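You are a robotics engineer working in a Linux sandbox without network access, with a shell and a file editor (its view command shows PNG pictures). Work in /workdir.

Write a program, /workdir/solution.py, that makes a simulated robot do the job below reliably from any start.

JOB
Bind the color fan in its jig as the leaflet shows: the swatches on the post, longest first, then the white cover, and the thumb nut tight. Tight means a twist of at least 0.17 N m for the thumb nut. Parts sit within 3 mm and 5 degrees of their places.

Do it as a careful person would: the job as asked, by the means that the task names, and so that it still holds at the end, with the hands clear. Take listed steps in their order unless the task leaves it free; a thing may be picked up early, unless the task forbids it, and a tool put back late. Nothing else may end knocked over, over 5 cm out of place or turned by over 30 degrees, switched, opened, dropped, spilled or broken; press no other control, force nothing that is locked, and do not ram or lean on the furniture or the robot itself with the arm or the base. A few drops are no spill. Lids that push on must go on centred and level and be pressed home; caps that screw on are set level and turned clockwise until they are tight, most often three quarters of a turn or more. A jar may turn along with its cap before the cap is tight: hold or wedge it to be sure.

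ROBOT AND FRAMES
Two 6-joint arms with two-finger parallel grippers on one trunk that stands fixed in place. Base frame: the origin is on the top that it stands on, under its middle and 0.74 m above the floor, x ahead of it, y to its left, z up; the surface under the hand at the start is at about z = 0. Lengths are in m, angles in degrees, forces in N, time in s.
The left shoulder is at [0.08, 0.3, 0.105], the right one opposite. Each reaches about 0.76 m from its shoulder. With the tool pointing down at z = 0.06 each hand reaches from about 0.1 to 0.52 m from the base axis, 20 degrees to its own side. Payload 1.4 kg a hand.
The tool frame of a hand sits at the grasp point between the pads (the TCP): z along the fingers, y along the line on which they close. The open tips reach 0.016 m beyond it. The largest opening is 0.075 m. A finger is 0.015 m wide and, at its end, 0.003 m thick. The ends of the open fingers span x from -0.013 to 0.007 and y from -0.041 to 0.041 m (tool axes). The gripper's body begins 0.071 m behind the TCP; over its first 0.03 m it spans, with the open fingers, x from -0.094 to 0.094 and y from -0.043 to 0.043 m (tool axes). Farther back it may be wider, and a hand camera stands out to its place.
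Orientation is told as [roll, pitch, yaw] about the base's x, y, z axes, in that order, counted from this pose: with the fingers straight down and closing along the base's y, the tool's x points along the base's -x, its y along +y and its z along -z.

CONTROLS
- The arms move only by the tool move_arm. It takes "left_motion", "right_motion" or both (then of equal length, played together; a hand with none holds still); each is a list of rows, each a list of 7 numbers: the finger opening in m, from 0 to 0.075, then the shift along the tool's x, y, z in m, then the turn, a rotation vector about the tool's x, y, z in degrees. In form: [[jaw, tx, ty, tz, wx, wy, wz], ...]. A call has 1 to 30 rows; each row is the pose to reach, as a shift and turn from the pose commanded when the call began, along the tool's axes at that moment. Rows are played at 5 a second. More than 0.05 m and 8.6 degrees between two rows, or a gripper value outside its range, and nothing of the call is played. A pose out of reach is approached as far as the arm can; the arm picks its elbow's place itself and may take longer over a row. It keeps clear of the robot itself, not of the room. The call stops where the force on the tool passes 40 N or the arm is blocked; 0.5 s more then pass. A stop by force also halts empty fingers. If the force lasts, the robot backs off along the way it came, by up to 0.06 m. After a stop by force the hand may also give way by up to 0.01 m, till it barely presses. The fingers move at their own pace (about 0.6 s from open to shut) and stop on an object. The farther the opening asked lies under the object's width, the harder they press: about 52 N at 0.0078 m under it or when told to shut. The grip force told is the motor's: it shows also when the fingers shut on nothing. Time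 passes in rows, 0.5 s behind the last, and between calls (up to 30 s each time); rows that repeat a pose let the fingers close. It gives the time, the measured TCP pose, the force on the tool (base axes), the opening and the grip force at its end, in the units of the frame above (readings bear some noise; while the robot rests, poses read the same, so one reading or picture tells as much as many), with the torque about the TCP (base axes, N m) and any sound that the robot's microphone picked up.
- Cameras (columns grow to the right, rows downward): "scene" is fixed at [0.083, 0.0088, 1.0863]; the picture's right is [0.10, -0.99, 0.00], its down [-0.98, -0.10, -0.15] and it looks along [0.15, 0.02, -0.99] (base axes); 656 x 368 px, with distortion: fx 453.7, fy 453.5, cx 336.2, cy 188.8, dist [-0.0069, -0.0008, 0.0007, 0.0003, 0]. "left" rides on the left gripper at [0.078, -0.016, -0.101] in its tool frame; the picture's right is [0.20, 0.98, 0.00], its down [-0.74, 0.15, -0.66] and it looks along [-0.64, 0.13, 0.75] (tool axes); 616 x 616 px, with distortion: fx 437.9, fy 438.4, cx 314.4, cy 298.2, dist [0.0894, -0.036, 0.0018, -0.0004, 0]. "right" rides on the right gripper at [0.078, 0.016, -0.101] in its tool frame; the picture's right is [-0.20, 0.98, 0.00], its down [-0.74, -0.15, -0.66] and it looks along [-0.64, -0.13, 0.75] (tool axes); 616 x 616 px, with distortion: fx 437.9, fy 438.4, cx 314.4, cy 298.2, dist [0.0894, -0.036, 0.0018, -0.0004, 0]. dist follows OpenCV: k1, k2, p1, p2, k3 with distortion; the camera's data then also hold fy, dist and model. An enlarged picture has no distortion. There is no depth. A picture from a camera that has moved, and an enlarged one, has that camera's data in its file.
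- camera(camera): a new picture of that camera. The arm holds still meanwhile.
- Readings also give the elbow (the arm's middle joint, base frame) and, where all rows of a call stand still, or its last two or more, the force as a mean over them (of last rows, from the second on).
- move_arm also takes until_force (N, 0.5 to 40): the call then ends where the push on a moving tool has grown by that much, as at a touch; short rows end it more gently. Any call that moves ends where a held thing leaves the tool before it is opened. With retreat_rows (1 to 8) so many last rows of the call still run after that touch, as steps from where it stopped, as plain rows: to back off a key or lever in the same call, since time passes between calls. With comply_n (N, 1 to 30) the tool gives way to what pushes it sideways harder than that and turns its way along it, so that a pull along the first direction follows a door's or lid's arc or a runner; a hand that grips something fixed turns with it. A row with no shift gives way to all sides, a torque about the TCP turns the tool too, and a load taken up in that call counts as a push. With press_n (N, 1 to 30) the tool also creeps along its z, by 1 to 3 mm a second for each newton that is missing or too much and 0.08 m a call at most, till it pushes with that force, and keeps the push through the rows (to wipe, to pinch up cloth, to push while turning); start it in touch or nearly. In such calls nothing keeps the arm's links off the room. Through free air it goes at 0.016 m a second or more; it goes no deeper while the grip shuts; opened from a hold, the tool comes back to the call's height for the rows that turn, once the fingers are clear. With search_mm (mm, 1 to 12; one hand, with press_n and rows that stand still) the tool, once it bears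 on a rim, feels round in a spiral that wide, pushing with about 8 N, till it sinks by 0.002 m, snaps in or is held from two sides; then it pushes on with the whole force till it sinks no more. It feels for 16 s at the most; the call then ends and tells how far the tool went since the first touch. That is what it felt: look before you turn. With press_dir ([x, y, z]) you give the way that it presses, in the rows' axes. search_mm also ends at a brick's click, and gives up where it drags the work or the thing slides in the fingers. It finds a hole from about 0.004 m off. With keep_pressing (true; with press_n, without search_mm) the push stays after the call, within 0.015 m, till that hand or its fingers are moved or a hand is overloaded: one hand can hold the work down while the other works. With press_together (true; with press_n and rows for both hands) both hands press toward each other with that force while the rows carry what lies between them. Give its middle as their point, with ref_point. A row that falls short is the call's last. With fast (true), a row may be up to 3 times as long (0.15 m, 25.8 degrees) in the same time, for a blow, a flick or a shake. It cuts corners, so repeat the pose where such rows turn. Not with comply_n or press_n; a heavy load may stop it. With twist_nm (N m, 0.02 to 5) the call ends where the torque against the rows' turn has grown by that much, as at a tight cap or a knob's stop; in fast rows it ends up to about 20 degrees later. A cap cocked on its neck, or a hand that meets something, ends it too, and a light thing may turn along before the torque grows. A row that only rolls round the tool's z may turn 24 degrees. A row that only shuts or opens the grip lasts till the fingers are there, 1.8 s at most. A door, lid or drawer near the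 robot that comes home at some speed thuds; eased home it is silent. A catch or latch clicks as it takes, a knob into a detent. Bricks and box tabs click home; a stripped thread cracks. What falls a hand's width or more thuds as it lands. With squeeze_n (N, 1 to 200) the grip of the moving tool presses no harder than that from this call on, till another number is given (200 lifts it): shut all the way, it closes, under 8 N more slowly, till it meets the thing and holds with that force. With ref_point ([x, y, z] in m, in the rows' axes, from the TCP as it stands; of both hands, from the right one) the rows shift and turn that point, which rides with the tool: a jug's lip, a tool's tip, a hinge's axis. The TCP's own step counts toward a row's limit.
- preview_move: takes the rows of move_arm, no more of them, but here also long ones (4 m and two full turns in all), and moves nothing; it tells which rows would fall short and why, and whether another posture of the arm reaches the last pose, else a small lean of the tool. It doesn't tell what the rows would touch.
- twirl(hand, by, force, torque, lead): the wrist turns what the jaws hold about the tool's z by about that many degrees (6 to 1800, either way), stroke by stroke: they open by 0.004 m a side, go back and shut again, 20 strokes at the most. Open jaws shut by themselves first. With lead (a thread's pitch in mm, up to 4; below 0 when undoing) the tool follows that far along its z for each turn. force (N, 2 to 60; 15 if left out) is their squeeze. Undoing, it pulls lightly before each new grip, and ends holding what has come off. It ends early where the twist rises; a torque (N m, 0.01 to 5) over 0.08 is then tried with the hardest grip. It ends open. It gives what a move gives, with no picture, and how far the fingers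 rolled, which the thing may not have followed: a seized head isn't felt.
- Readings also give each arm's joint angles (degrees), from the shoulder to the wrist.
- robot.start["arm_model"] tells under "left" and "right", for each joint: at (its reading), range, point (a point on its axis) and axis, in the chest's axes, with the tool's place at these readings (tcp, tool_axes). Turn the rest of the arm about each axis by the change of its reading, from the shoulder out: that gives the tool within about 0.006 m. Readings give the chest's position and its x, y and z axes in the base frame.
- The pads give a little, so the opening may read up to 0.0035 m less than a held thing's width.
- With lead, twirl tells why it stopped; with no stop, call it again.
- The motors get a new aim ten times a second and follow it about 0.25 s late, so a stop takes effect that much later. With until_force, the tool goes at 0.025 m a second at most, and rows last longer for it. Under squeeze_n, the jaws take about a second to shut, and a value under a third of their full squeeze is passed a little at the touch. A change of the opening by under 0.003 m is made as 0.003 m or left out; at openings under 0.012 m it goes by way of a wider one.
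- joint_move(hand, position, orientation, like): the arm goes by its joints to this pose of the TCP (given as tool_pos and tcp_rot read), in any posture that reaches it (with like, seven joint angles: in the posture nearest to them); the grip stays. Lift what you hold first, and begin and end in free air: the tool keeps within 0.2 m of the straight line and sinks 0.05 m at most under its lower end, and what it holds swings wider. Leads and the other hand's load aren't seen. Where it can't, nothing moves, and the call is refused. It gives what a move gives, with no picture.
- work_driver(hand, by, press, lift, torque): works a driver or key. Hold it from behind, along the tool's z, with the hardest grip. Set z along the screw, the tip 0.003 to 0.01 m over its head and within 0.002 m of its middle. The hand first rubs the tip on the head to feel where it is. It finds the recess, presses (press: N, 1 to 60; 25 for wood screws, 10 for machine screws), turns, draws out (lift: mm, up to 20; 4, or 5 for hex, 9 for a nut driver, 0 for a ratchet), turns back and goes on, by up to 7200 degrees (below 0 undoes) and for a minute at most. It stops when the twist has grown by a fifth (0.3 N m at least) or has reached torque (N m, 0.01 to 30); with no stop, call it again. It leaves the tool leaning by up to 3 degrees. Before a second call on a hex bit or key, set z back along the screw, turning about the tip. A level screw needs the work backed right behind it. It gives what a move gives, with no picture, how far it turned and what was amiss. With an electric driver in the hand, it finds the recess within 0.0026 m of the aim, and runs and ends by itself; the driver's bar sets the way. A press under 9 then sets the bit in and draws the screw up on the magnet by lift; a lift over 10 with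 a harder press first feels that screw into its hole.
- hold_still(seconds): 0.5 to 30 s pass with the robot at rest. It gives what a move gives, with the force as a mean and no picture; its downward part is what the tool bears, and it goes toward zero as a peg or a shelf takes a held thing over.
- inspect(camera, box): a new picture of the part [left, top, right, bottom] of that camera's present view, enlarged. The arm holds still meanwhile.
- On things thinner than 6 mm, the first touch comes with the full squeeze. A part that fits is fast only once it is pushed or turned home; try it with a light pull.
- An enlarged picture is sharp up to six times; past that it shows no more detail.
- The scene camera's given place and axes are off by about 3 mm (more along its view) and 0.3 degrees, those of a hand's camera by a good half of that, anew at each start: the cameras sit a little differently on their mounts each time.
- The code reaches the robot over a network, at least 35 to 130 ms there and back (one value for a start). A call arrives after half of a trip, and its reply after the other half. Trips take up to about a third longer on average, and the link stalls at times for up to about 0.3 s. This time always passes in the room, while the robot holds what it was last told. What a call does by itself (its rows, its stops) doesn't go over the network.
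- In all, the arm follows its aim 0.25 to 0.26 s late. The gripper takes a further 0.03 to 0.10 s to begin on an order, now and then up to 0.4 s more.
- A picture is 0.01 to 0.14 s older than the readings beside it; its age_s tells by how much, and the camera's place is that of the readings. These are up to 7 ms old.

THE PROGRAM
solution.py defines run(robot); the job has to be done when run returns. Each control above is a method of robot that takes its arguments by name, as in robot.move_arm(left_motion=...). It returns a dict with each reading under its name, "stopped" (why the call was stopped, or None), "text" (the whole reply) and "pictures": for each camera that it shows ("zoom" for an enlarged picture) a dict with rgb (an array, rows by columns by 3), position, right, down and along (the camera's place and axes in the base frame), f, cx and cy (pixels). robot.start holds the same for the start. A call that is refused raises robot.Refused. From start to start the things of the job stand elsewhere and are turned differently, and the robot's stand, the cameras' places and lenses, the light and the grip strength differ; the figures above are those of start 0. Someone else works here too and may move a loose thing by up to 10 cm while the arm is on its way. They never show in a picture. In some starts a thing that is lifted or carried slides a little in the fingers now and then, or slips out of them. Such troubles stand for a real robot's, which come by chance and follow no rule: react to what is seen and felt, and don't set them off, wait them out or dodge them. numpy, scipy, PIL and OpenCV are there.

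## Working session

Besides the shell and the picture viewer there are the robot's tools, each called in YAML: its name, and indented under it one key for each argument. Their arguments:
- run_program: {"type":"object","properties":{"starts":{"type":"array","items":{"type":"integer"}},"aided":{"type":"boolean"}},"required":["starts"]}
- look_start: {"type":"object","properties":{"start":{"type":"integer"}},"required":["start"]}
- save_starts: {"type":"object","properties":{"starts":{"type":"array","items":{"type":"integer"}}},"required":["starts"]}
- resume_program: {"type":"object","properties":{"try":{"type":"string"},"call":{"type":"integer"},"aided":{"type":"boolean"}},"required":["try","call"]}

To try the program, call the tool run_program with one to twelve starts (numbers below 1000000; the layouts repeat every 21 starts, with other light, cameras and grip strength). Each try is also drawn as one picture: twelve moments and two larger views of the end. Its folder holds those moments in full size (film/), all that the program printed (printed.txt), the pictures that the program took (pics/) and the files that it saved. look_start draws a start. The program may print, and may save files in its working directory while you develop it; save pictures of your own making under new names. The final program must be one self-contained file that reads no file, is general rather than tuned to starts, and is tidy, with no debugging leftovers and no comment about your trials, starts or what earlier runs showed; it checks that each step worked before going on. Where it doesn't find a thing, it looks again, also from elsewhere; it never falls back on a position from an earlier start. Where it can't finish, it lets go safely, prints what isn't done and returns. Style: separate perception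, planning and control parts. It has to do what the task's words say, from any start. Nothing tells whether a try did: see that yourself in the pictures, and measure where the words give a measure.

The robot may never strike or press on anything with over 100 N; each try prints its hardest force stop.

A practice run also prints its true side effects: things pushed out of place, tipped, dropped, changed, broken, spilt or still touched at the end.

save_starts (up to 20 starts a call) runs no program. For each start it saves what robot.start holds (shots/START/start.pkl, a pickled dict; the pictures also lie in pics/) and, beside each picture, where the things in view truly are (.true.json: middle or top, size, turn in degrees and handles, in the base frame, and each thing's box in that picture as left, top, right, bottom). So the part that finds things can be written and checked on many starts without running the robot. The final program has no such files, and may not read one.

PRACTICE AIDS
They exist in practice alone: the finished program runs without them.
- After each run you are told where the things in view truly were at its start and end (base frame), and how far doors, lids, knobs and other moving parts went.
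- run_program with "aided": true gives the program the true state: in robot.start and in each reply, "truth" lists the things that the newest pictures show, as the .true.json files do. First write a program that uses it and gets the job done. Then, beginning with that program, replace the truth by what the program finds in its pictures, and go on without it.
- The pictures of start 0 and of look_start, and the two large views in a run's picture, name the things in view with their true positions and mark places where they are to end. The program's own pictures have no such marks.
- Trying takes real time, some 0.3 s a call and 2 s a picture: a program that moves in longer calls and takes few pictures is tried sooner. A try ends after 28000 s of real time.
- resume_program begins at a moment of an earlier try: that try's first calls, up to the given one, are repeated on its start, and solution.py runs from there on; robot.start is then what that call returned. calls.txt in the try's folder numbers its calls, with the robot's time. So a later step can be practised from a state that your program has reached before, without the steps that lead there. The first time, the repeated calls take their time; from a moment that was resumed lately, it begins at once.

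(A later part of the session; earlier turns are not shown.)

```bash
cd /workdir && cat dev/p4_arm.py dev/dbg.py dev/x4.py dev/xbase.py dev/kin.py dev/x8.py; cat solution.py
```

```text
# --------------------------------------------------------------------------------------
# Planning: the arm
# --------------------------------------------------------------------------------------

JOINTS = [0, 1, 3, 4, 5, 6]


class Arm:
    """Kinematics of one arm, and a running estimate of how it differs from its readings.

    `errors` holds six joint offsets (radians), two factors for the sag under the arm's own
    weight, and the shift of the arm's base against the frame in which the things are mapped.
    """

    def __init__(self, model, chest):
        self.reference = np.radians(np.array(model["at"])[JOINTS])
        self.limits = np.radians(np.array(model["range"])[JOINTS])
        self.limits[2, 0] = np.radians(22)  # the arm is stretched out just under this angle
        self.points = np.array(model["point"])[JOINTS] + chest
        self.axes = unit(np.array(model["axis"])[JOINTS])
        self.tool = frame(Rotation.from_matrix(np.array(model["tool_axes"]).T).as_matrix(),
                          np.array(model["tcp"]) + chest)
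        self.base = self.points[0] * [1, 1, 0]
        self.errors = np.r_[np.radians([0, -0.8, 0, -0.8, 0, 0, 0.1, 0.5]), 0, 0, 0]
        self.doubt = np.diag(np.r_[np.radians([1, 1, 1.2, 2, 2.5, 3, 0.05, 0.3]),
                                   0.007, 0.007, 0.002] ** 2)

    def chain(self, angles):
        """Tool poses, joint points and joint axes for rows of joint angles."""
        angles = np.atleast_2d(angles)
        pose = np.tile(np.eye(4), (len(angles), 1, 1))
        points, axes = np.zeros((2, len(angles), 6, 3))
        for j, (point, axis) in enumerate(zip(self.points, self.axes)):
            axes[:, j] = pose[:, :3, :3] @ axis
            points[:, j] = pose[:, :3, :3] @ point + pose[:, :3, 3]
            joint = np.tile(np.eye(4), (len(angles), 1, 1))
            turned = np.outer(angles[:, j] - self.reference[j], axis)
            joint[:, :3, :3] = Rotation.from_rotvec(turned).as_matrix()
            joint[:, :3, 3] = point - joint[:, :3, :3] @ point
            pose = pose @ joint
        return pose @ self.tool, points, axes

    def bend(self, angles, errors):
        """By how much the links are turned further than the motors read."""
        tool, points, axes = self.chain(angles)
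        gripper = tool[:, :3, 3] - 0.11 * tool[:, :3, 2]
        hand = [(4.4, points[:, 4]), (8.8, gripper)]
        links = [(11.8, points[:, 1:3].mean(1)), (9.8, points[:, 2:4].mean(1))]
        bend = np.tile(errors[:6], (len(tool), 1))
        for j, factor, weights in ((1, errors[6], links + hand), (3, errors[7], hand)):
            torque = sum(np.cross(at - points[:, j], -newtons * Z) for newtons, at in weights)
            bend[:, j] += factor * np.sum(torque * axes[:, j], 1)
        return bend

    def posture(self, angles, errors=None):
        """True tool poses and joint points for rows of motor angles."""
        errors = self.errors if errors is None else errors
        tool, points, _ = self.chain(np.atleast_2d(angles) + self.bend(angles, errors))
        return shift(*errors[8:]) @ tool, points + errors[8:]

    def true_pose(self, angles, read, errors=None):
        return self.posture(angles, errors)[0][0] @ inverse(self.chain(angles)[0][0]) @ read

    def solve(self, poses):
        """Motor angles for true tool poses, and the room to the nearest joint limit in degrees."""
        goals = shift(*-self.errors[8:]) @ np.array(poses).reshape(-1, 4, 4)
        angles = self.first_guess(goals)
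        for _ in range(14):
            tool, points, axes = self.chain(angles)
            twist = Rotation.from_matrix(goals[:, :3, :3] @ tool[:, :3, :3].transpose(0, 2, 1))
            miss = np.c_[goals[:, :3, 3] - tool[:, :3, 3], 0.2 * twist.as_rotvec()]
            rates = np.concatenate([np.cross(axes, tool[:, None, :3, 3] - points), 0.2 * axes], 2)
            step = np.linalg.solve(rates @ rates.transpose(0, 2, 1) + 1e-5 * np.eye(6),
                                   rates @ miss[..., None])[..., 0]
            angles += step * 0.5 / np.maximum(np.abs(step).max(1, keepdims=True), 0.5)
        angles[:, 5] = np.radians(wrap(np.degrees(angles[:, 5])))
        angles -= self.bend(angles, self.errors)
        room = np.degrees(np.minimum(angles - self.limits[:, 0], self.limits[:, 1] - angles).min(1))
        return angles, np.where(np.linalg.norm(miss, axis=1) < 3e-4, room, -90.0)

    def first_guess(self, goals):
        wrist = goals[:, :3, 3] - 0.166 * goals[:, :3, 2] - self.base
        bearing = np.arctan2(wrist[:, 1], wrist[:, 0])
        roll = np.arctan2(-goals[:, 1, 0], -goals[:, 0, 0]) - bearing
        angles = np.tile(np.radians([0.0, 20, 85, 65, 90, 0]), (len(goals), 1))
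        angles[:, 0] = bearing * np.sign(self.axes[0, 2])
        angles[:, 5] = np.radians(wrap(np.degrees(roll))) * -np.sign(self.axes[0, 2])
        return angles

    def learn(self, angles, read, thing_in_tool, thing, covariance):
        """Refine `errors` from the sight of a thing whose pose is known within `covariance`."""
        def miss(errors):
            return to_step(inverse(thing) @ self.true_pose(angles, read, errors) @ thing_in_tool)

        now = miss(self.errors)
        slopes = np.array([miss(self.errors + 1e-5 * s) - now for s in np.eye(11)]).T / 1e-5
        total = slopes @ self.doubt @ slopes.T + covariance + spread(0.0012, 0.35, 0.35)
        if now @ np.linalg.solve(total, now) > 60:
            return
        gain = self.doubt @ slopes.T @ np.linalg.inv(total)
        self.errors = self.errors - gain @ now
        self.doubt = self.doubt - gain @ slopes @ self.doubt


import pickle,sys,os
def draw(pic,pose,outline,reach=0.001,hidden=None,im=None,col=(0,255,0)):
    hidden=pic.hidden if hidden is None else hidden
    if im is None:
        im=pic.rgb[...,::-1].clip(0,255).astype(np.uint8).copy()
        cs,_=cv2.findContours(hidden,cv2.RETR_LIST,cv2.CHAIN_APPROX_NONE); cv2.drawContours(im,cs,-1,(255,0,255),1)
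    for e in outline(inverse(pose)[:3,3],reach):
        if not len(e.points): continue
        t=trace_edges(pic,pose,e,reach,hidden)
        if t is None: continue
        P,px,n,f=t; uv=pic.pixels(carry(pose,P)); m=np.abs(((uv-px)*n).sum(1))
        for a,ok,mm in zip(uv,f,m):
            cv2.circle(im,(int(a[0]*16),int(a[1]*16)),20,col if ok and mm<1.2 else (0,0,255),-1,cv2.LINE_AA,4)
    return im
def tool_read(r,h):
    return frame(Rotation.from_euler('xyz',r[h+'_tcp_rot'],degrees=True).as_matrix(),r[h+'_tool_pos'])@FINGERS_DOWN
def sheet(ims,cols,f='/workdir/m.png',width=1850):
    h=max(i.shape[0] for i in ims);w=max(i.shape[1] for i in ims)
    W=np.zeros((h*((len(ims)+cols-1)//cols),w*cols,3),np.uint8)
    for k,i in enumerate(ims): W[(k//cols)*h:(k//cols)*h+i.shape[0],(k%cols)*w:(k%cols)*w+i.shape[1]]=i
    if W.shape[1]>width: W=cv2.resize(W,None,fx=width/W.shape[1],fy=width/W.shape[1],interpolation=cv2.INTER_AREA)
    cv2.imwrite(f,W)
def st(pose):
    s=to_step(pose); return '[%6.2f %6.2f %6.2f | %5.2f %5.2f %5.2f]'%(*(s[:3]*1e3),*np.degrees(s[3:]))
np.set_printoptions(precision=4,suppress=True,linewidth=200)
for f in('p1_common','p2_fit','dbg'): exec(open(f'/workdir/dev/{f}.py').read())
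D=dict(rb=1.5,x0=-40,x1=190,w=45,zt=10,zb=0,px0=-17.5,px1=167.5,pw=17.5,pz=14,fx0=-17.3,fx1=167.3,fw=17.3,fz=14,sx0=-30,sx1=180,sy=35,sz=11,sr=4,pinx=72,piny=21.4,pinr=4,pinz0=14,pinz1=35,pinz2=43.5,pinr2=2)
def wood(c): return (c[...,0]-c[...,2])/100
def jig_outline(eye,reach,D=D):
    d={k:v/1000 for k,v in D.items()}; out=[]
    def sides(x0,x1,w):
        return [((x0,-w),(x0,w),-X),((x1,-w),(x1,w),X),((x0,w),(x1,w),Y),((x0,-w),(x1,-w),-Y)]
    for a,b,n in sides(d['x0'],d['x1'],d['w']):
        near=(eye-[*a,0])@n>0; rb=d['rb']
        z=d['zb']+rb if near else d['zt']-rb
        ray=unit(np.array([(eye-[*a,z])@n,eye[2]-z])); o=rb*(ray[1]*n-ray[0]*Z)-rb*n
        out.append(line_edges('plate'+('n' if near else 'f'),(*a,z)+o,(*b,z)+o,n,wood,0.002*np.linalg.norm(np.subtract(a,b))/(0.09 if n[0] else 0.23)))
    for (a,b,n),(a2,b2,_) in zip(sides(d['px0'],d['px1'],d['pw']),sides(d['fx0'],d['fx1'],d['fw'])):
        if (eye-[*a,0])@n>0: out.append(line_edges('pocketn',(*a,d['pz']),(*b,d['pz']),-n,wood,np.linalg.norm(np.subtract(a,b))/(17 if n[0] else 92)))
        else: out.append(line_edges('pocketf',(*a2,d['fz']),(*b2,d['fz']),-n,wood,np.linalg.norm(np.subtract(a2,b2))/(17 if n[0] else 92)))
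    if reach<0.004:
        for x in(d['sx0'],d['sx1']):
            for y in(-d['sy'],d['sy']): out.append(ring_edges('screw',np.array([x,y,d['sz']]),d['sr'],wood,True))
    return out
bodies=[np.vstack([circle(r,8)+[x,y,z] for z in(0.014,h)]) for x,y,r,h in((0,0,0.003,0.046),(0.072,0.0212,0.0036,0.04),(0.072,-0.0212,0.0036,0.04))]
if __name__=='__main__':
  ALL=[]
  for s,bx in((0,0.318),(2,0.318),(12,0.268)):
    L=pickle.load(open(f'/workdir/runs/005_start{s}/log.pkl','rb')); J=flat((bx,-0.025,0),-90); ims=[]; last=None
    for e in L:
        if e['tag']=='rest': last=None; continue
        pic=Picture(e['pic']); h=e['hand']; T=tool_read(e['read'],h); ct=inverse(T)@pic.pose
        pic.hidden=pic.covered_by([carry(inverse(ct),b) for b in gripper_bodies(e['read'][h+'_finger_gap'])],0.003)
        prior=inverse(pic.pose)@J
        fit=fit_outline(pic,jig_outline,prior,spread(0.02,5,5),(0.016,0.012,0.008,0.005,0.003,0.002,0.001,0.001),bodies)
        Ttrue=J@inverse(fit.pose)@inverse(ct)
        err=frame(Ttrue[:3,:3]@T[:3,:3].T,Ttrue[:3,3]-T[:3,3])
        print(s,e['tag'],st(err),'%.2f'%agreement(fit),np.round(e['read'][h+'_joint angles']).astype(int)[[0,1,3,4,5,6]] if e['tag']!='S' else (T[:3,3]*1e3).round(1))
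        ALL.append((s,e['tag'],h,e['read'],pic,fit,Ttrue,T,e['cmd']))
        if e['tag'] in('R','L'): ims.append(draw(pic,fit.pose,jig_outline))
    if s==0: sheet([ims[i] for i in(0,1,4,7,10,11)],3)
  pickle.dump([(a[:4]+(a[5].pose,)+a[6:]) for a in ALL],open('/workdir/dev/cal1.pkl','wb'))
import numpy as np, json, pickle, os, time
from scipy.spatial.transform import Rotation as Rot
np.set_printoptions(precision=4,suppress=True,linewidth=200)
R0=np.diag([-1.,1,-1])
def rpy(a): return Rot.from_euler('xyz',a,degrees=True).as_matrix()@R0
def ori(yaw,pitch=0,roll=0):
    return Rot.from_euler('ZYX',[yaw,-pitch,roll],degrees=True).as_matrix()@R0
LOG=[]
class H:
    def __init__(s,robot,name):
        s.r=robot;s.n=name;s.last=robot.start
        s.p,s.R=s.read();s.jaw=0.075
    def read(s): return np.array(s.last[s.n+'_tool_pos']),rpy(s.last[s.n+'_tcp_rot'])
    def go(s,p,R=None,jaw=None,step=0.03,hold=0,tag='',**kw):
        R=s.R if R is None else R; p=np.array(p,float)
        if jaw is not None: s.jaw=jaw
        d=s.R.T@(p-s.p); w=Rot.from_matrix(s.R.T@R).as_rotvec(degrees=True)
        n=int(max(1,np.ceil(np.linalg.norm(d)/step),np.ceil(np.linalg.norm(w)/8)))
        rows=[[s.jaw,*map(float,d*k/n),*map(float,w*k/n)] for k in list(range(1,n+1))+[n]*hold]
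        s.last=s.r.move_arm(**{s.n+'_motion':rows},**kw); s.p,s.R=p,R
        s.rep(tag); return s.last
    def rep(s,tag=''):
        p,R=s.read(); L=s.last
        print(tag,'t%.1f'%L['clock'],'cmd',s.p,'err mm',((p-s.p)*1e3).round(1),'deg',Rot.from_matrix(R@s.R.T).as_rotvec(degrees=True).round(1),'F',L[s.n+'_force'],'q',L[s.n+'_joint angles'],L[s.n+'_finger_gap'],L[s.n+'_grasp_force'],L['stopped'],list(L.get('pictures',{})))
    def pic(s,tag,cam=None,box=None):
        cam=cam or s.n
        r=s.r.camera(camera=cam) if box is None else s.r.inspect(camera=cam,box=box)
        LOG.append(dict(tag=tag,hand=s.n,cmd=(s.p,s.R),read={k:v for k,v in s.last.items() if k!='pictures'},reply={k:v for k,v in r.items() if k!='pictures'},pic=list(r['pictures'].values())[0]))
        pickle.dump(LOG,open('log.pkl','wb'))
        return r
import numpy as np, pickle, json
from scipy.spatial.transform import Rotation as Rot
from scipy.optimize import least_squares
R0=np.diag([-1.,1,-1])
class Arm:
    def __init__(s,m,chest):
        idx=[0,1,3,4,5,6]
        s.at=np.radians(np.array(m['at'])[idx]); s.rng=np.radians(np.array(m['range'])[idx])
        s.pt=np.array(m['point'])[idx]+chest; s.ax=np.array(m['axis'])[idx]
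        s.ax/=np.linalg.norm(s.ax,axis=1)[:,None]
        s.tcp=np.array(m['tcp'])+chest
        u,_,v=np.linalg.svd(np.array(m['tool_axes']).T); s.R=u@v
    def fk(s,q,full=False):
        R=np.eye(3);t=np.zeros(3);pts=[];axs=[]
        for i in range(6):
            pts.append(R@s.pt[i]+t);axs.append(R@s.ax[i])
            Ri=Rot.from_rotvec(s.ax[i]*(q[i]-s.at[i])).as_matrix()
            t=t+R@(s.pt[i]-Ri@s.pt[i]); R=R@Ri
        if full: return R@s.tcp+t,R@s.R,np.array(pts),np.array(axs)
        return R@s.tcp+t,R@s.R
    def ik(s,p,R,q0=None,margin=2):
        lo=s.rng[:,0]+np.radians(margin);hi=s.rng[:,1]-np.radians(margin)
        lo[2]=np.radians(20)
        if q0 is None:
            q0=s.at.copy(); d=p-s.pt[0]; q0[0]=np.arctan2(d[1],d[0])*s.ax[0][2]
        q=np.clip(q0,lo,hi)
        for it in range(60):
            pp,RR,pts,axs=s.fk(q,True)
            e=np.r_[p-pp,0.2*Rot.from_matrix(R@RR.T).as_rotvec()]
            if np.linalg.norm(e)<1e-4: break
            J=np.r_[np.cross(axs,pp-pts).T,0.2*axs.T]
            dq=np.linalg.solve(J.T@J+1e-4*np.eye(6),J.T@e)
            q=np.clip(q+dq*min(1,0.5/np.abs(dq).max()),lo,hi)
        return q,np.linalg.norm(e)
def load(s):
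    d=pickle.load(open(f'/workdir/shots/{s}/start.pkl','rb'))
    return d,{h:Arm(d['arm_model'][h],np.array(d['chest position'])) for h in('left','right')}
def truth(s): return json.load(open(f'/workdir/shots/{s}/pics/000_scene.true.json'))['things']
for f in('p1_common','p2_fit','dbg'): exec(open(f'/workdir/dev/{f}.py').read())
def log(s): return pickle.load(open(f'/workdir/runs/00{6+s//10}_start{s}/log.pkl','rb'))
if __name__=='__main__':
  ims=[]
  for s in(0,3,5,11,13,16,17,18):
    L=log(s); xs=np.arange(0.85,-0.02,-0.002); ys=np.arange(0.42,-0.7,-0.002)
    G=np.stack(np.broadcast_arrays(xs[:,None],ys[None],0.014),-1); M=np.zeros(G.shape,np.float32)
    for e in L:
        if e['tag']=='park':
            p=Picture(e['pic']); uv=p.pixels(carry(inverse(p.pose),G)); ok=p.shows(uv); M[ok]=p.colours(uv)[ok]
    ims.append(M[...,::-1].astype(np.uint8))
  sheet(ims,4)
"""Bind a color fan: swatches and cover onto the post of the jig, then the thumb nut.

The file has four parts: geometry, perception, planning and control.
Lengths are in metres; angles are in degrees where nothing else is said.
Poses are 4 x 4 matrices; a_in_b is the pose of a in the frame of b.
"""
import itertools
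from collections import namedtuple

import cv2
import numpy as np
from scipy.spatial.transform import Rotation

# --------------------------------------------------------------------------------------
# Geometry
# --------------------------------------------------------------------------------------

X, Y, Z = np.eye(3)
FINGERS_DOWN = np.diag([-1.0, 1.0, -1.0, 1.0])


def frame(rotation=np.eye(3), position=(0, 0, 0)):
    pose = np.eye(4)
    pose[:3, :3], pose[:3, 3] = rotation, position
    return pose


def shift(x=0.0, y=0.0, z=0.0):
    return frame(position=(x, y, z))


def turn(axis, degrees):
    return frame(Rotation.from_rotvec(np.asarray(axis) * np.radians(degrees)).as_matrix())


def flat(position, yaw):
    """A level pose."""
    return shift(*position) @ turn(Z, yaw)


def inverse(pose):
    return frame(pose[:3, :3].T, -pose[:3, :3].T @ pose[:3, 3])


def carry(pose, points):
    return np.asarray(points) @ pose[:3, :3].T + pose[:3, 3]


def from_step(step):
    """The pose given by a shift and a rotation vector in radians."""
    return frame(Rotation.from_rotvec(step[3:]).as_matrix(), step[:3])


def to_step(pose):
    return np.r_[pose[:3, 3], Rotation.from_matrix(pose[:3, :3]).as_rotvec()]


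def gap_between(a, b):
    """Distance and angle between two poses."""
    step = to_step(inverse(a) @ b)
    return np.linalg.norm(step[:3]), np.degrees(np.linalg.norm(step[3:]))


def blend(a, b, share):
    return a @ from_step(to_step(inverse(a) @ b) * share)


def yaw_of(pose):
    return np.degrees(np.arctan2(pose[1, 0], pose[0, 0]))


def lean_of(pose):
    """Angle between the pose's z and the vertical."""
    return np.degrees(np.arccos(np.clip(pose[2, 2], -1, 1)))


def wrap(degrees):
    return (degrees + 180) % 360 - 180


def unit(vectors):
    return vectors / np.maximum(np.linalg.norm(vectors, axis=-1, keepdims=True), 1e-12)


def box_corners(xs, ys, zs):
    return np.array(list(itertools.product(xs, ys, zs)), float)


def circle(radius, count=24):
    angles = np.linspace(0, 2 * np.pi, count, endpoint=False)
    return radius * np.c_[np.cos(angles), np.sin(angles), np.zeros(count)]


def spread(position, tilt, yaw):
    """Covariance of a pose: position in metres (one number or three), angles in degrees."""
    return np.diag(np.r_[np.ones(3) * position, np.radians([tilt, tilt, yaw])] ** 2)


# --------------------------------------------------------------------------------------
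# Planning: the arm
# --------------------------------------------------------------------------------------

JOINTS = [0, 1, 3, 4, 5, 6]


class Arm:
    """Kinematics of one arm, and a running estimate of how it differs from its readings.

    `errors` holds six joint offsets (radians), two factors for the sag under the arm's own
    weight, and the shift of the arm's base against the frame in which the things are mapped.
    """

    def __init__(self, model, chest):
        self.reference = np.radians(np.array(model["at"])[JOINTS])
        self.limits = np.radians(np.array(model["range"])[JOINTS])
        self.limits[2, 0] = np.radians(22)  # the arm is stretched out just under this angle
        self.points = np.array(model["point"])[JOINTS] + chest
        self.axes = unit(np.array(model["axis"])[JOINTS])
        self.tool = frame(Rotation.from_matrix(np.array(model["tool_axes"]).T).as_matrix(),
                          np.array(model["tcp"]) + chest)
        self.base = self.points[0] * [1, 1, 0]
        self.errors = np.r_[np.radians([0, -0.8, 0, -0.8, 0, 0, 0.1, 0.5]), 0, 0, 0]
        self.doubt = np.diag(np.r_[np.radians([1, 1, 1.2, 2, 2.5, 3, 0.05, 0.3]),
                                   0.007, 0.007, 0.002] ** 2)

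    def chain(self, angles):
        """Tool poses, joint points and joint axes for rows of joint angles."""
        angles = np.atleast_2d(angles)
        pose = np.tile(np.eye(4), (len(angles), 1, 1))
        points, axes = np.zeros((2, len(angles), 6, 3))
        for j, (point, axis) in enumerate(zip(self.points, self.axes)):
            axes[:, j] = pose[:, :3, :3] @ axis
            points[:, j] = pose[:, :3, :3] @ point + pose[:, :3, 3]
            joint = np.tile(np.eye(4), (len(angles), 1, 1))
            turned = np.outer(angles[:, j] - self.reference[j], axis)
            joint[:, :3, :3] = Rotation.from_rotvec(turned).as_matrix()
            joint[:, :3, 3] = point - joint[:, :3, :3] @ point
            pose = pose @ joint
        return pose @ self.tool, points, axes

    def bend(self, angles, errors):
        """By how much the links are turned further than the motors read."""
        tool, points, axes = self.chain(angles)
        gripper = tool[:, :3, 3] - 0.11 * tool[:, :3, 2]
        hand = [(4.4, points[:, 4]), (8.8, gripper)]
        links = [(11.8, points[:, 1:3].mean(1)), (9.8, points[:, 2:4].mean(1))]
        bend = np.tile(errors[:6], (len(tool), 1))
        for j, factor, weights in ((1, errors[6], links + hand), (3, errors[7], hand)):
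            torque = sum(np.cross(at - points[:, j], -newtons * Z) for newtons, at in weights)
            bend[:, j] += factor * np.sum(torque * axes[:, j], 1)
        return bend

    def posture(self, angles, errors=None):
        """True tool poses and joint points for rows of motor angles."""
        errors = self.errors if errors is None else errors
        tool, points, _ = self.chain(np.atleast_2d(angles) + self.bend(angles, errors))
        return shift(*errors[8:]) @ tool, points + errors[8:]

    def true_pose(self, angles, read, errors=None):
        return self.posture(angles, errors)[0][0] @ inverse(self.chain(angles)[0][0]) @ read

    def solve(self, poses):
        """Motor angles for true tool poses, and the room to the nearest joint limit in degrees."""
        goals = shift(*-self.errors[8:]) @ np.array(poses).reshape(-1, 4, 4)
        angles = self.first_guess(goals)
        for _ in range(14):
            tool, points, axes = self.chain(angles)
            twist = Rotation.from_matrix(goals[:, :3, :3] @ tool[:, :3, :3].transpose(0, 2, 1))
            miss = np.c_[goals[:, :3, 3] - tool[:, :3, 3], 0.2 * twist.as_rotvec()]
            rates = np.concatenate([np.cross(axes, tool[:, None, :3, 3] - points), 0.2 * axes], 2)
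            step = np.linalg.solve(rates @ rates.transpose(0, 2, 1) + 1e-5 * np.eye(6),
                                   rates @ miss[..., None])[..., 0]
            angles += step * 0.5 / np.maximum(np.abs(step).max(1, keepdims=True), 0.5)
        angles[:, 5] = np.radians(wrap(np.degrees(angles[:, 5])))
        angles -= self.bend(angles, self.errors)
        room = np.degrees(np.minimum(angles - self.limits[:, 0], self.limits[:, 1] - angles).min(1))
        return angles, np.where(np.linalg.norm(miss, axis=1) < 3e-4, room, -90.0)

    def first_guess(self, goals):
        wrist = goals[:, :3, 3] - 0.166 * goals[:, :3, 2] - self.base
        bearing = np.arctan2(wrist[:, 1], wrist[:, 0])
        roll = np.arctan2(-goals[:, 1, 0], -goals[:, 0, 0]) - bearing
        angles = np.tile(np.radians([0.0, 20, 85, 65, 90, 0]), (len(goals), 1))
        angles[:, 0] = bearing * np.sign(self.axes[0, 2])
        angles[:, 5] = np.radians(wrap(np.degrees(roll))) * -np.sign(self.axes[0, 2])
        return angles

    def learn(self, angles, read, thing_in_tool, thing, covariance):
        """Refine `errors` from the sight of a thing whose pose is known within `covariance`."""
        def miss(errors):
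            return to_step(inverse(thing) @ self.true_pose(angles, read, errors) @ thing_in_tool)

        now = miss(self.errors)
        slopes = np.array([miss(self.errors + 1e-5 * s) - now for s in np.eye(11)]).T / 1e-5
        total = slopes @ self.doubt @ slopes.T + covariance + spread(0.0012, 0.35, 0.35)
        if now @ np.linalg.solve(total, now) > 60:
            return
        gain = self.doubt @ slopes.T @ np.linalg.inv(total)
        self.errors = self.errors - gain @ now
        self.doubt = self.doubt - gain @ slopes @ self.doubt


import pickle,sys,os
def draw(pic,pose,outline,reach=0.001,hidden=None,im=None,col=(0,255,0)):
    hidden=pic.hidden if hidden is None else hidden
    if im is None:
        im=pic.rgb[...,::-1].clip(0,255).astype(np.uint8).copy()
        cs,_=cv2.findContours(hidden,cv2.RETR_LIST,cv2.CHAIN_APPROX_NONE); cv2.drawContours(im,cs,-1,(255,0,255),1)
    for e in outline(inverse(pose)[:3,3],reach):
        if not len(e.points): continue
        t=trace_edges(pic,pose,e,reach,hidden)
        if t is None: continue
        P,px,n,f=t; uv=pic.pixels(carry(pose,P)); m=np.abs(((uv-px)*n).sum(1))
        for a,ok,mm in zip(uv,f,m):
            cv2.circle(im,(int(a[0]*16),int(a[1]*16)),20,col if ok and mm<1.2 else (0,0,255),-1,cv2.LINE_AA,4)
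    return im
def tool_read(r,h):
    return frame(Rotation.from_euler('xyz',r[h+'_tcp_rot'],degrees=True).as_matrix(),r[h+'_tool_pos'])@FINGERS_DOWN
def sheet(ims,cols,f='/workdir/m.png',width=1850):
    h=max(i.shape[0] for i in ims);w=max(i.shape[1] for i in ims)
    W=np.zeros((h*((len(ims)+cols-1)//cols),w*cols,3),np.uint8)
    for k,i in enumerate(ims): W[(k//cols)*h:(k//cols)*h+i.shape[0],(k%cols)*w:(k%cols)*w+i.shape[1]]=i
    if W.shape[1]>width: W=cv2.resize(W,None,fx=width/W.shape[1],fy=width/W.shape[1],interpolation=cv2.INTER_AREA)
    cv2.imwrite(f,W)
def st(pose):
    s=to_step(pose); return '[%6.2f %6.2f %6.2f | %5.2f %5.2f %5.2f]'%(*(s[:3]*1e3),*np.degrees(s[3:]))
np.set_printoptions(precision=4,suppress=True,linewidth=200)
def run(robot):
    S=robot.start; A={h:Arm(S['arm_model'][h],np.array(S['chest position'])) for h in('left','right')}
    last=S; LOG=[]; sys.stdout=open('log.txt','w')
    def q(h): return np.radians(np.array(last[h+'_joint angles'])[JOINTS])
    def go(goals):
        nonlocal last
        rows={}
        for h,g in goals.items():
            a=A[h]; P=a.chain(np.linspace(q(h),np.radians(g),21))[0]
            rows[h+'_motion']=[[0.075,*map(float,s[:3]),*map(float,np.degrees(s[3:]))] for s in[to_step(inverse(P[0])@p) for p in P[1:]]]
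        last=robot.move_arm(**rows); print(last['text'])
    def keep(tag,r):
        LOG.append(dict(tag=tag,read={k:v for k,v in last.items() if k not in('pictures','truth')},pic=list(r['pictures'].values())[0],truth=r.get('truth')))
    def survey(tag):
        p=S['pictures']['scene']; keep(tag+'full',robot.camera(camera='scene'))
        g=np.stack(np.meshgrid(np.arange(0,0.85,0.02),np.arange(-0.7,0.42,0.02),[0.0]),-1).reshape(-1,3)
        g=g[np.minimum(np.hypot(g[:,0]-0.06,g[:,1]+0.3)-0.72,np.hypot(g[:,0]-0.06,g[:,1]-0.3)-0.5)<0]
        dd=g-p['position']; z=dd@p['along']; uv=np.c_[p['cx']+p['f']*(dd@p['right'])/z,p['cy']+p['f']*(dd@p['down'])/z]
        uv=uv[(uv>0).all(1)&(uv<[656,368]).all(1)]
        zoom=np.clip(800*np.median(z)/p['f'],1,6); size=np.array([656,368])/zoom; lo,hi=uv.min(0),uv.max(0)
        n=np.ceil((hi-lo)/(size*0.96)).astype(int); print(zoom,n)
        for i in np.linspace(lo[0],max(lo[0],hi[0]-size[0]),n[0]):
            for j in np.linspace(lo[1],max(lo[1],hi[1]-size[1]),n[1]):
                keep(tag,robot.inspect(camera='scene',box=[int(i),int(j),min(656,int(i+size[0])),min(368,int(j+size[1]))]))
    go({h:[np.degrees(q(h)[0]),-12,112,78,90,0] for h in A})
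    for h in A:
        keep(h+'tips',robot.inspect(camera=h,box=[150,110,480,440]))
    go({h:[-90,-12,112,78,90,0] for h in A})
    survey('park')
    for h in A:
        keep(h+'tips',robot.inspect(camera=h,box=[150,110,480,440]))
    pickle.dump(LOG,open('log.pkl','wb')); sys.stdout.flush()
```

```bash
cd /workdir && cat tab.txt | head -150; cat dev/x5.py; cat shots/0/pics/000_scene.true.json | head -120
```

```text
== 0 cam [0.083  0.0088 1.0863] [ 0.1542  0.0156 -0.9879] 453.7 (368, 656, 3) 437.9 (616, 616, 3) [0.3981, 0.2972, 0.114] [0.3974, -0.2975, 0.1216]
   red swatch       [0.441, -0.379, 0.014] [0.17, 0.034, 0.004] -95.0 True
   orange swatch    [0.342, 0.127, 0.014] [0.156, 0.034, 0.004] -81.0 True
   yellow swatch    [0.207, 0.106, 0.014] [0.142, 0.034, 0.004] -81.0 True
   green swatch     [0.509, -0.385, 0.014] [0.128, 0.034, 0.004] -95.0 False
   blue swatch      [0.274, 0.116, 0.014] [0.114, 0.034, 0.004] -81.0 True
   fan front cover  [0.374, -0.373, 0.014] [0.1, 0.034, 0.004] -95.0 True
   thumb nut        [0.456, -0.057, 0.008] [0.025, 0.025, 0.015] 171.0 True
   drying rest      [0.441, -0.379, 0.006] [0.07, 0.2, 0.012] -95.0 True
   fan back cover   [0.318, -0.1, 0.028] [0.184, 0.034, 0.036] -90.0 True
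   drying rest      [0.274, 0.116, 0.006] [0.07, 0.2, 0.012] -81.0 True
   fan leaflet      [0.602, -0.032, 0.133] [0.42, 0.193, 0.265] -93.0 True
== 1 cam [-0.1217  0.1544  1.4197] [ 0.2267 -0.1432 -0.9634] 503.6 (368, 656, 3) 437.9 (616, 616, 3) [0.3974, 0.2971, 0.1144] [0.3966, -0.2966, 0.1222]
   red swatch       [0.301, -0.375, 0.014] [0.17, 0.034, 0.004] -92.0 True
   orange swatch    [0.438, 0.213, 0.014] [0.156, 0.034, 0.004] -60.0 True
   yellow swatch    [0.321, 0.144, 0.014] [0.142, 0.034, 0.004] -60.0 True
   green swatch     [0.369, -0.377, 0.014] [0.128, 0.034, 0.004] -92.0 True
   blue swatch      [0.38, 0.178, 0.014] [0.114, 0.034, 0.004] -60.0 True
   fan front cover  [0.233, -0.373, 0.014] [0.1, 0.034, 0.004] -92.0 True
   thumb nut        [0.132, -0.003, 0.008] [0.025, 0.025, 0.015] -165.0 True
   drying rest      [0.38, 0.178, 0.006] [0.07, 0.2, 0.012] -60.0 True
   drying rest      [0.301, -0.375, 0.006] [0.07, 0.2, 0.012] -92.0 True
   fan leaflet      [0.585, -0.186, 0.133] [0.42, 0.193, 0.265] -103.0 True
   fan back cover   [0.318, -0.1, 0.028] [0.184, 0.034, 0.036] -90.0 True
== 2 cam [ 0.0724 -0.0055  1.0218] [ 0.1334 -0.0375 -0.9904] 368.3 (368, 656, 3) 437.9 (616, 616, 3) [0.3974, 0.2969, 0.114] [0.3976, -0.2967, 0.1215]
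   red swatch       [0.224, -0.334, 0.014] [0.17, 0.034, 0.004] -111.0 True
   orange swatch    [0.313, 0.153, 0.014] [0.156, 0.034, 0.004] -94.0 True
   yellow swatch    [0.178, 0.162, 0.014] [0.142, 0.034, 0.004] -94.0 True
   green swatch     [0.288, -0.358, 0.014] [0.128, 0.034, 0.004] -111.0 True
   blue swatch      [0.245, 0.158, 0.014] [0.114, 0.034, 0.004] -94.0 True
   fan front cover  [0.161, -0.31, 0.014] [0.1, 0.034, 0.004] -111.0 True
   thumb nut        [0.459, -0.017, 0.008] [0.025, 0.025, 0.015] 5.0 True
   drying rest      [0.224, -0.334, 0.006] [0.07, 0.2, 0.012] -111.0 True
   drying rest      [0.245, 0.158, 0.006] [0.07, 0.2, 0.012] -94.0 True
   fan back cover   [0.318, -0.1, 0.028] [0.184, 0.034, 0.036] -90.0 True
   fan leaflet      [0.616, -0.053, 0.133] [0.42, 0.193, 0.265] -98.0 True
== 3 cam [ 0.0459 -0.4227  1.0946] [ 0.0932  0.2251 -0.9699] 313.9 (368, 656, 3) 437.9 (616, 616, 3) [0.3964, 0.2969, 0.1204] [0.399, -0.2971, 0.1263]
   red swatch       [0.368, -0.379, 0.014] [0.17, 0.034, 0.004] -115.0 True
   orange swatch    [0.288, 0.171, 0.014] [0.156, 0.034, 0.004] -82.0 True
   yellow swatch    [0.153, 0.152, 0.014] [0.142, 0.034, 0.004] -82.0 True
   green swatch     [0.43, -0.408, 0.014] [0.128, 0.034, 0.004] -115.0 True
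   blue swatch      [0.221, 0.162, 0.014] [0.114, 0.034, 0.004] -82.0 True
   fan front cover  [0.307, -0.35, 0.014] [0.1, 0.034, 0.004] -115.0 True
   thumb nut        [0.117, -0.472, 0.008] [0.025, 0.025, 0.015] -3.0 True
   drying rest      [0.368, -0.379, 0.006] [0.07, 0.2, 0.012] -115.0 True
   drying rest      [0.221, 0.162, 0.006] [0.07, 0.2, 0.012] -82.0 True
   fan back cover   [0.268, -0.1, 0.028] [0.184, 0.034, 0.036] -90.0 True
   fan leaflet      [0.548, 0.012, 0.133] [0.42, 0.193, 0.265] -77.0 True
== 4 cam [0.0064 0.1417 1.0347] [ 0.1637 -0.1304 -0.9779] 385.7 (368, 656, 3) 437.9 (616, 616, 3) [0.3985, 0.2971, 0.1184] [0.3976, -0.2973, 0.1212]
   red swatch       [0.296, -0.379, 0.014] [0.17, 0.034, 0.004] -92.0 True
   orange swatch    [0.219, 0.166, 0.014] [0.156, 0.034, 0.004] -60.0 True
   yellow swatch    [0.101, 0.099, 0.014] [0.142, 0.034, 0.004] -60.0 True
   green swatch     [0.364, -0.382, 0.014] [0.128, 0.034, 0.004] -92.0 True
   blue swatch      [0.16, 0.132, 0.014] [0.114, 0.034, 0.004] -60.0 True
   fan front cover  [0.228, -0.377, 0.014] [0.1, 0.034, 0.004] -92.0 True
   thumb nut        [0.115, -0.146, 0.008] [0.025, 0.025, 0.015] -82.0 True
   drying rest      [0.296, -0.379, 0.006] [0.07, 0.2, 0.012] -92.0 True
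   fan back cover   [0.268, -0.1, 0.028] [0.184, 0.034, 0.036] -90.0 True
   fan leaflet      [0.562, -0.035, 0.133] [0.42, 0.193, 0.265] -103.0 True
   drying rest      [0.16, 0.132, 0.006] [0.07, 0.2, 0.012] -60.0 True
== 5 cam [ 0.2199 -0.4189  1.075 ] [ 0.1479  0.2398 -0.9595] 411.5 (368, 656, 3) 437.9 (616, 616, 3) [0.3981, 0.2967, 0.1135] [0.1892, -0.5273, 0.1205]
   red swatch       [0.549, -0.39, 0.014] [0.17, 0.034, 0.004] -75.0 True
   orange swatch    [0.21, 0.087, 0.014] [0.156, 0.034, 0.004] -17.0 True
   yellow swatch    [0.17, -0.043, 0.014] [0.142, 0.034, 0.004] -17.0 True
   green swatch     [0.615, -0.372, 0.014] [0.128, 0.034, 0.004] -75.0 True
   blue swatch      [0.19, 0.022, 0.014] [0.114, 0.034, 0.004] -17.0 True
   fan front cover  [0.484, -0.407, 0.014] [0.1, 0.034, 0.004] -75.0 True
   thumb nut        [0.709, -0.21, 0.008] [0.025, 0.025, 0.015] 130.0 True
   fan leaflet      [0.558, 0.007, 0.133] [0.42, 0.193, 0.265] -41.0 True
   drying rest      [0.19, 0.022, 0.006] [0.07, 0.2, 0.012] -17.0 True
   drying rest      [0.549, -0.39, 0.006] [0.07, 0.2, 0.012] -75.0 True
   fan back cover   [0.402, -0.164, 0.028] [0.184, 0.034, 0.036] -45.0 True
== 6 cam [-0.0536  0.0488  1.0364] [ 0.2616 -0.1655 -0.9509] 394.0 (368, 656, 3) 437.9 (616, 616, 3) [0.3969, 0.2969, 0.1156] [0.1774, -0.5338, 0.1206]
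   red swatch       [0.271, -0.443, 0.014] [0.17, 0.034, 0.004] -93.0 True
   orange swatch    [0.298, 0.129, 0.014] [0.156, 0.034, 0.004] -79.0 True
   yellow swatch    [0.165, 0.103, 0.014] [0.142, 0.034, 0.004] -79.0 True
   green swatch     [0.339, -0.447, 0.014] [0.128, 0.034, 0.004] -93.0 True
   blue swatch      [0.232, 0.116, 0.014] [0.114, 0.034, 0.004] -79.0 True
   fan front cover  [0.203, -0.44, 0.014] [0.1, 0.034, 0.004] -93.0 True
   thumb nut        [0.168, -0.145, 0.008] [0.025, 0.025, 0.015] -26.0 True
   drying rest      [0.271, -0.443, 0.006] [0.07, 0.2, 0.012] -93.0 True
   drying rest      [0.232, 0.116, 0.006] [0.07, 0.2, 0.012] -79.0 True
   fan back cover   [0.318, -0.15, 0.028] [0.184, 0.034, 0.036] -90.0 True
== 7 cam [-0.1079  0.3133  0.9062] [ 0.3496 -0.4015 -0.8465] 494.7 (368, 656, 3) 437.9 (616, 616, 3) [0.3963, 0.2973, 0.1134] [0.3983, -0.2972, 0.1201]
   red swatch       [0.371, -0.387, 0.014] [0.17, 0.034, 0.004] -115.0 True
   orange swatch    [0.374, 0.151, 0.014] [0.156, 0.034, 0.004] -115.0 True
   yellow swatch    [0.25, 0.208, 0.014] [0.142, 0.034, 0.004] -115.0 True
   green swatch     [0.433, -0.416, 0.014] [0.128, 0.034, 0.004] -115.0 True
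   blue swatch      [0.312, 0.18, 0.014] [0.114, 0.034, 0.004] -115.0 True
   fan front cover  [0.31, -0.358, 0.014] [0.1, 0.034, 0.004] -115.0 True
   thumb nut        [0.236, 0.029, 0.008] [0.025, 0.025, 0.015] 109.0 True
   drying rest      [0.371, -0.387, 0.006] [0.07, 0.2, 0.012] -115.0 True
   drying rest      [0.312, 0.18, 0.006] [0.07, 0.2, 0.012] -115.0 True
   fan back cover   [0.318, -0.1, 0.028] [0.184, 0.034, 0.036] -90.0 True
   fan leaflet      [0.574, -0.023, 0.133] [0.42, 0.193, 0.265] -80.0 True
== 8 cam [0.1187 0.0443 1.043 ] [ 0.1256 -0.1727 -0.9769] 372.2 (368, 656, 3) 437.9 (616, 616, 3) [0.3978, 0.2968, 0.1134] [0.2266, -0.5056, 0.1197]
   red swatch       [0.224, -0.377, 0.014] [0.17, 0.034, 0.004] -109.0 True
   orange swatch    [0.402, 0.151, 0.014] [0.156, 0.034, 0.004] -70.0 True
   yellow swatch    [0.274, 0.105, 0.014] [0.142, 0.034, 0.004] -70.0 True
   green swatch     [0.289, -0.399, 0.014] [0.128, 0.034, 0.004] -109.0 True
   blue swatch      [0.338, 0.128, 0.014] [0.114, 0.034, 0.004] -70.0 True
   fan front cover  [0.16, -0.355, 0.014] [0.1, 0.034, 0.004] -109.0 True
   thumb nut        [0.392, -0.018, 0.008] [0.025, 0.025, 0.015] -120.0 True
   drying rest      [0.224, -0.377, 0.006] [0.07, 0.2, 0.012] -109.0 True
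   drying rest      [0.338, 0.128, 0.006] [0.07, 0.2, 0.012] -70.0 True
   fan back cover   [0.318, -0.15, 0.028] [0.184, 0.034, 0.036] -90.0 True
== 9 cam [ 0.3149 -0.4533  1.0239] [-0.0312  0.2276 -0.9733] 374.4 (368, 656, 3) 437.9 (616, 616, 3) [0.3959, 0.2968, 0.1152] [0.3981, -0.2973, 0.1206]
   red swatch       [0.521, -0.362, 0.014] [0.17, 0.034, 0.004] -60.0 True
   orange swatch    [0.236, 0.081, 0.014] [0.156, 0.034, 0.004] -50.0 True
   yellow swatch    [0.131, -0.005, 0.014] [0.142, 0.034, 0.004] -50.0 True
   green swatch     [0.58, -0.328, 0.014] [0.128, 0.034, 0.004] -60.0 True
   blue swatch      [0.184, 0.038, 0.014] [0.114, 0.034, 0.004] -50.0 True
   fan front cover  [0.462, -0.396, 0.014] [0.1, 0.034, 0.004] -60.0 True
   thumb nut        [0.333, -0.008, 0.008] [0.025, 0.025, 0.015] 31.0 True
   fan back cover   [0.402, -0.164, 0.028] [0.184, 0.034, 0.036] -45.0 True
   drying rest      [0.521, -0.362, 0.006] [0.07, 0.2, 0.012] -60.0 True
   fan leaflet      [0.587, 0.049, 0.133] [0.42, 0.193, 0.265] -39.0 True
   drying rest      [0.184, 0.038, 0.006] [0.07, 0.2, 0.012] -50.0 True
== 10 cam [-0.0066 -0.3674  1.0422] [ 0.2596  0.2663 -0.9283] 465.3 (368, 656, 3) 437.9 (616, 616, 3) [0.3992, 0.2969, 0.1177] [0.3974, -0.2971, 0.1202]
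   red swatch       [0.395, -0.403, 0.014] [0.17, 0.034, 0.004] -116.0 True
   orange swatch    [0.407, 0.09, 0.014] [0.156, 0.034, 0.004] -115.0 True
   yellow swatch    [0.284, 0.149, 0.014] [0.142, 0.034, 0.004] -115.0 True
   green swatch     [0.457, -0.433, 0.014] [0.128, 0.034, 0.004] -116.0 True
   blue swatch      [0.345, 0.12, 0.014] [0.114, 0.034, 0.004] -115.0 True
   fan front cover  [0.334, -0.374, 0.014] [0.1, 0.034, 0.004] -116.0 True
   thumb nut        [0.157, 0.034, 0.008] [0.025, 0.025, 0.015] 174.0 True
   drying rest      [0.395, -0.403, 0.006] [0.07, 0.2, 0.012] -116.0 True
   fan back cover   [0.318, -0.15, 0.028] [0.184, 0.034, 0.036] -90.0 True
   drying rest      [0.345, 0.12, 0.006] [0.07, 0.2, 0.012] -115.0 True
   fan leaflet      [0.604, -0.069, 0.133] [0.42, 0.193, 0.265] -83.0 True
== 11 cam [ 0.2636 -0.561   1.1319] [ 0.1331  0.272  -0.9531] 370.1 (368, 656, 3) 437.9 (616, 616, 3) [0.398, 0.2968, 0.1239] [0.167, -0.5384, 0.1242]
   red swatch       [0.578, -0.51, 0.014] [0.17, 0.034, 0.004] -77.0 True
   orange swatch    [0.299, -0.032, 0.014] [0.156, 0.034, 0.004] -69.0 True
   yellow swatch    [0.172, -0.081, 0.014] [0.142, 0.034, 0.004] -69.0 True
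   green swatch     [0.644, -0.495, 0.014] [0.128, 0.034, 0.004] -77.0 True
   blue swatch      [0.236, -0.057, 0.014] [0.114, 0.034, 0.004] -69.0 True
   fan front cover  [0.511, -0.525, 0.014] [0.1, 0.034, 0.004] -77.0 True
   thumb nut        [0.429, -0.07, 0.008] [0.025, 0.025, 0.015] -70.0 True
   drying rest      [0.236, -0.057, 0.006] [0.07, 0.2, 0.012] -69.0 True
   drying rest      [0.578, -0.51, 0.006] [0.07, 0.2, 0.012] -77.0 True
   fan leaflet      [0.665, -0.05, 0.133] [0.42, 0.193, 0.265] -34.0 True
== 12 cam [-0.1277 -0.0271  1.3633] [ 0.2659 -0.0298 -0.9635] 503.6 (368, 656, 3) 437.9 (616, 616, 3) [0.3968, 0.297, 0.1179] [0.3955, -0.2967, 0.1222]
   red swatch       [0.247, -0.358, 0.014] [0.17, 0.034, 0.004] -81.0 True
   orange swatch    [0.324, 0.136, 0.014] [0.156, 0.034, 0.004] -82.0 True
   yellow swatch    [0.189, 0.117, 0.014] [0.142, 0.034, 0.004] -82.0 True
   green swatch     [0.314, -0.348, 0.014] [0.128, 0.034, 0.004] -81.0 True
   blue swatch      [0.256, 0.127, 0.014] [0.114, 0.034, 0.004] -82.0 True
   fan front cover  [0.18, -0.368, 0.014] [0.1, 0.034, 0.004] -81.0 True
   thumb nut        [0.386, 0.018, 0.008] [0.025, 0.025, 0.015] -57.0 True
   drying rest      [0.247, -0.358, 0.006] [0.07, 0.2, 0.012] -81.0 True
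exec(open('/workdir/dev/x4.py').read().split("if __name__")[0])
from scipy.optimize import least_squares
from scipy.sparse import lil_matrix
D.update(tr=2,tz=46,pr=3,pz1=44.5,tx=0,ty=0)
def notwood(c): return -wood(c)
def anyedge(c):
    g=np.linalg.norm(np.diff(c,axis=1,prepend=c[:,:1]),axis=-1); return -np.cumsum(g,1)/80
def cyl(name,eye,c,r,z0,z1,measure,n=8):
    v=eye[:2]-c; dd=np.linalg.norm(v); a=np.arctan2(v[1],v[0]); b=np.arccos(min(1,r/dd)); out=[]
    for sg in(-1,1):
        o=np.array([np.cos(a+sg*b),np.sin(a+sg*b),0]); P=np.array([*c,0])+r*o+np.linspace(z0,z1,n)[:,None]*Z
        out.append(Edges(name,P,np.tile(Z,(n,1)),np.tile(o,(n,1)),measure))
    return out
def full(eye,reach,D=D):
    d={k:v/1000 for k,v in D.items()}
    out=jig_outline(eye,reach,D)
    for sg in(-1,1):
        c=np.array([d['pinx'],sg*d['piny']])
        out+=cyl('pin',eye,c,d['pinr'],0.016,0.033,anyedge)
        out.append(ring_edges('pintop',np.array([*c,d['pinz2']]),d['pinr2'],anyedge,count=12))
    c=np.array([d['tx'],d['ty']])
    out+=cyl('post',eye,c,d['pr'],0.03,0.043,anyedge)
    out.append(ring_edges('posttop',np.array([*c,d['tz']]),d['tr'],anyedge,count=12))
    return out
import types
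views=[]
cal=pickle.load(open('/workdir/dev/cal1.pkl','rb')); k=0
for s,bx in((0,0.318),(2,0.318),(12,0.268)):
    L=[e for e in pickle.load(open(f'/workdir/runs/005_start{s}/log.pkl','rb')) if e['tag']!='rest']
    for e in L:
        if e['tag'] in('Rz','Lz'):
            pic=Picture(e['pic']); h=e['hand']; T=tool_read(e['read'],h); ct=inverse(T)@pic.pose
            pic.hidden=pic.covered_by([carry(inverse(ct),b) for b in gripper_bodies(e['read'][h+'_finger_gap'])],0.003)
            pose=cal[k-1][4]
            fit=fit_outline(pic,jig_outline,pose,spread(0.02,5,5),(0.003,0.002,0.001,0.001),bodies)
            views.append([pic,fit.pose])
        k+=1
free='rb x1 zt x0 w zb px0 px1 pw pz fx0 fx1 fw fz sx0 sx1 sy sz sr pinx piny pinr pinz2 pinr2 tr tz pr'.split()
def traces(pic,pose,D,reach):
    eye=inverse(pose)[:3,3]; out=[]
    mask=pic.covered_by([carry(pose,b) for b in bodies],0.0007)
    for i,e in enumerate(full(eye,0.001,D)):
        t=trace_edges(pic,pose,e,reach,pic.hidden if e.name[:3] in('pin','pos') else mask)
        if t is None: continue
        idx=[int(np.argmin(np.linalg.norm(e.points-p,axis=1))) for p in t[0]]
        f=t[3]; out.append((i,np.array(idx)[f],t[1][f],t[2][f],e.name))
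    return eye,out
D0=dict(D)
for it,reach in enumerate((0.002,0.002,0.0012,0.0008,0.0006,0.0005,0.0005)):
    H=np.zeros((len(free),)*2);g=np.zeros(len(free)); per=[]; stats={}
    for v in views:
        pic,pose=v; eye,tr=traces(pic,pose,D,reach)
        def res(pose,D):
            E=full(eye,0.001,D)
            return np.concatenate([((pic.pixels(carry(pose,E[i].points[idx]))-px)*n).sum(1) for i,idx,px,n,_ in tr])
        r=res(pose,D); nm=np.concatenate([[t[4]]*len(t[1]) for t in tr])
        for n_ in set(nm): stats.setdefault(n_,[]).extend(r[nm==n_])
        A=np.array([res(pose@from_step(s*1e-5),D)-r for s in np.eye(6)]).T/1e-5
        B=np.array([res(pose,{**D,k:D[k]+0.01})-r for k in free]).T/0.01
        w=1/(1+(r/(reach*2000))**2)**2
        Ai=np.linalg.inv(A.T@(A*w[:,None])); AB=A.T@(B*w[:,None]); Ar=A.T@(w*r)
        H+=B.T@(B*w[:,None])-AB.T@Ai@AB; g+=B.T@(w*r)-AB.T@Ai@Ar; per.append((Ai,AB,Ar))
    pw=np.array([1e6 if k in('sy','tz') else 4 for k in free]); H+=np.diag(pw); g+=pw*np.array([D[k]-D0[k] for k in free])
    dx=-np.linalg.solve(H,g)
    for k,d_ in zip(free,dx): D[k]+=d_
    for v,(Ai,AB,Ar) in zip(views,per): v[1]=v[1]@from_step(-Ai@(Ar+AB@dx))
print({k:round(float(D[k]),2) for k in free}); print(np.sqrt(np.diag(np.linalg.inv(H))).round(2))
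print({k:(len(v),round(float(np.median(v)),2),round(float(1.48*np.median(np.abs(v))),2)) for k,v in stats.items()})
sheet([draw(views[i][0],views[i][1],lambda e,r:full(e,r,D)) for i in(13,17,22)],3)
{"time_s": 0.0, "things": [{"name": "red swatch", "centre": [0.441, -0.379, 0.014], "size": [0.17, 0.034, 0.004], "yaw": -95.0, "tilt": 0, "foot_top_z": [0.012, 0.016], "box": [477, 118, 524, 139]}, {"name": "orange swatch", "centre": [0.342, 0.127, 0.014], "size": [0.156, 0.034, 0.004], "yaw": -81.0, "tilt": 0, "foot_top_z": [0.012, 0.016], "box": [269, 142, 334, 159]}, {"name": "yellow swatch", "centre": [0.207, 0.106, 0.014], "size": [0.142, 0.034, 0.004], "yaw": -81.0, "tilt": 0, "foot_top_z": [0.012, 0.016], "box": [274, 197, 334, 215]}, {"name": "green swatch", "centre": [0.509, -0.385, 0.014], "size": [0.128, 0.034, 0.004], "yaw": -95.0, "tilt": 0, "foot_top_z": [0.012, 0.016]}, {"name": "blue swatch", "centre": [0.274, 0.116, 0.014], "size": [0.114, 0.034, 0.004], "yaw": -81.0, "tilt": 0, "foot_top_z": [0.012, 0.016], "box": [278, 170, 326, 186]}, {"name": "fan front cover", "centre": [0.374, -0.373, 0.014], "size": [0.1, 0.034, 0.004], "yaw": -95.0, "tilt": 0, "foot_top_z": [0.012, 0.016], "box": [486, 147, 525, 166]}, {"name": "thumb nut", "centre": [0.456, -0.057, 0.008], "size": [0.025, 0.025, 0.015], "yaw": 171.0, "tilt": 0, "foot_top_z": [0.0, 0.015], "box": [375, 107, 385, 118]}, {"name": "drying rest", "centre": [0.441, -0.379, 0.006], "size": [0.07, 0.2, 0.012], "yaw": -95.0, "tilt": 0, "foot_top_z": [0.0, 0.012], "box": [490, 134, 524, 173]}, {"name": "fan back cover", "centre": [0.318, -0.1, 0.028], "size": [0.184, 0.034, 0.036], "yaw": -90.0, "tilt": 0, "foot_top_z": [0.01, 0.046], "box": [355, 158, 432, 179]}, {"name": "drying rest", "centre": [0.274, 0.116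, 0.006], "size": [0.07, 0.2, 0.012], "yaw": -81.0, "tilt": 0, "foot_top_z": [0.0, 0.012], "box": [286, 137, 320, 220]}, {"name": "fan leaflet", "centre": [0.602, -0.032, 0.133], "size": [0.42, 0.193, 0.265], "yaw": -93.0, "tilt": 0, "foot_top_z": [0.0, 0.265], "box": [285, -3, 491, 104]}]}
```

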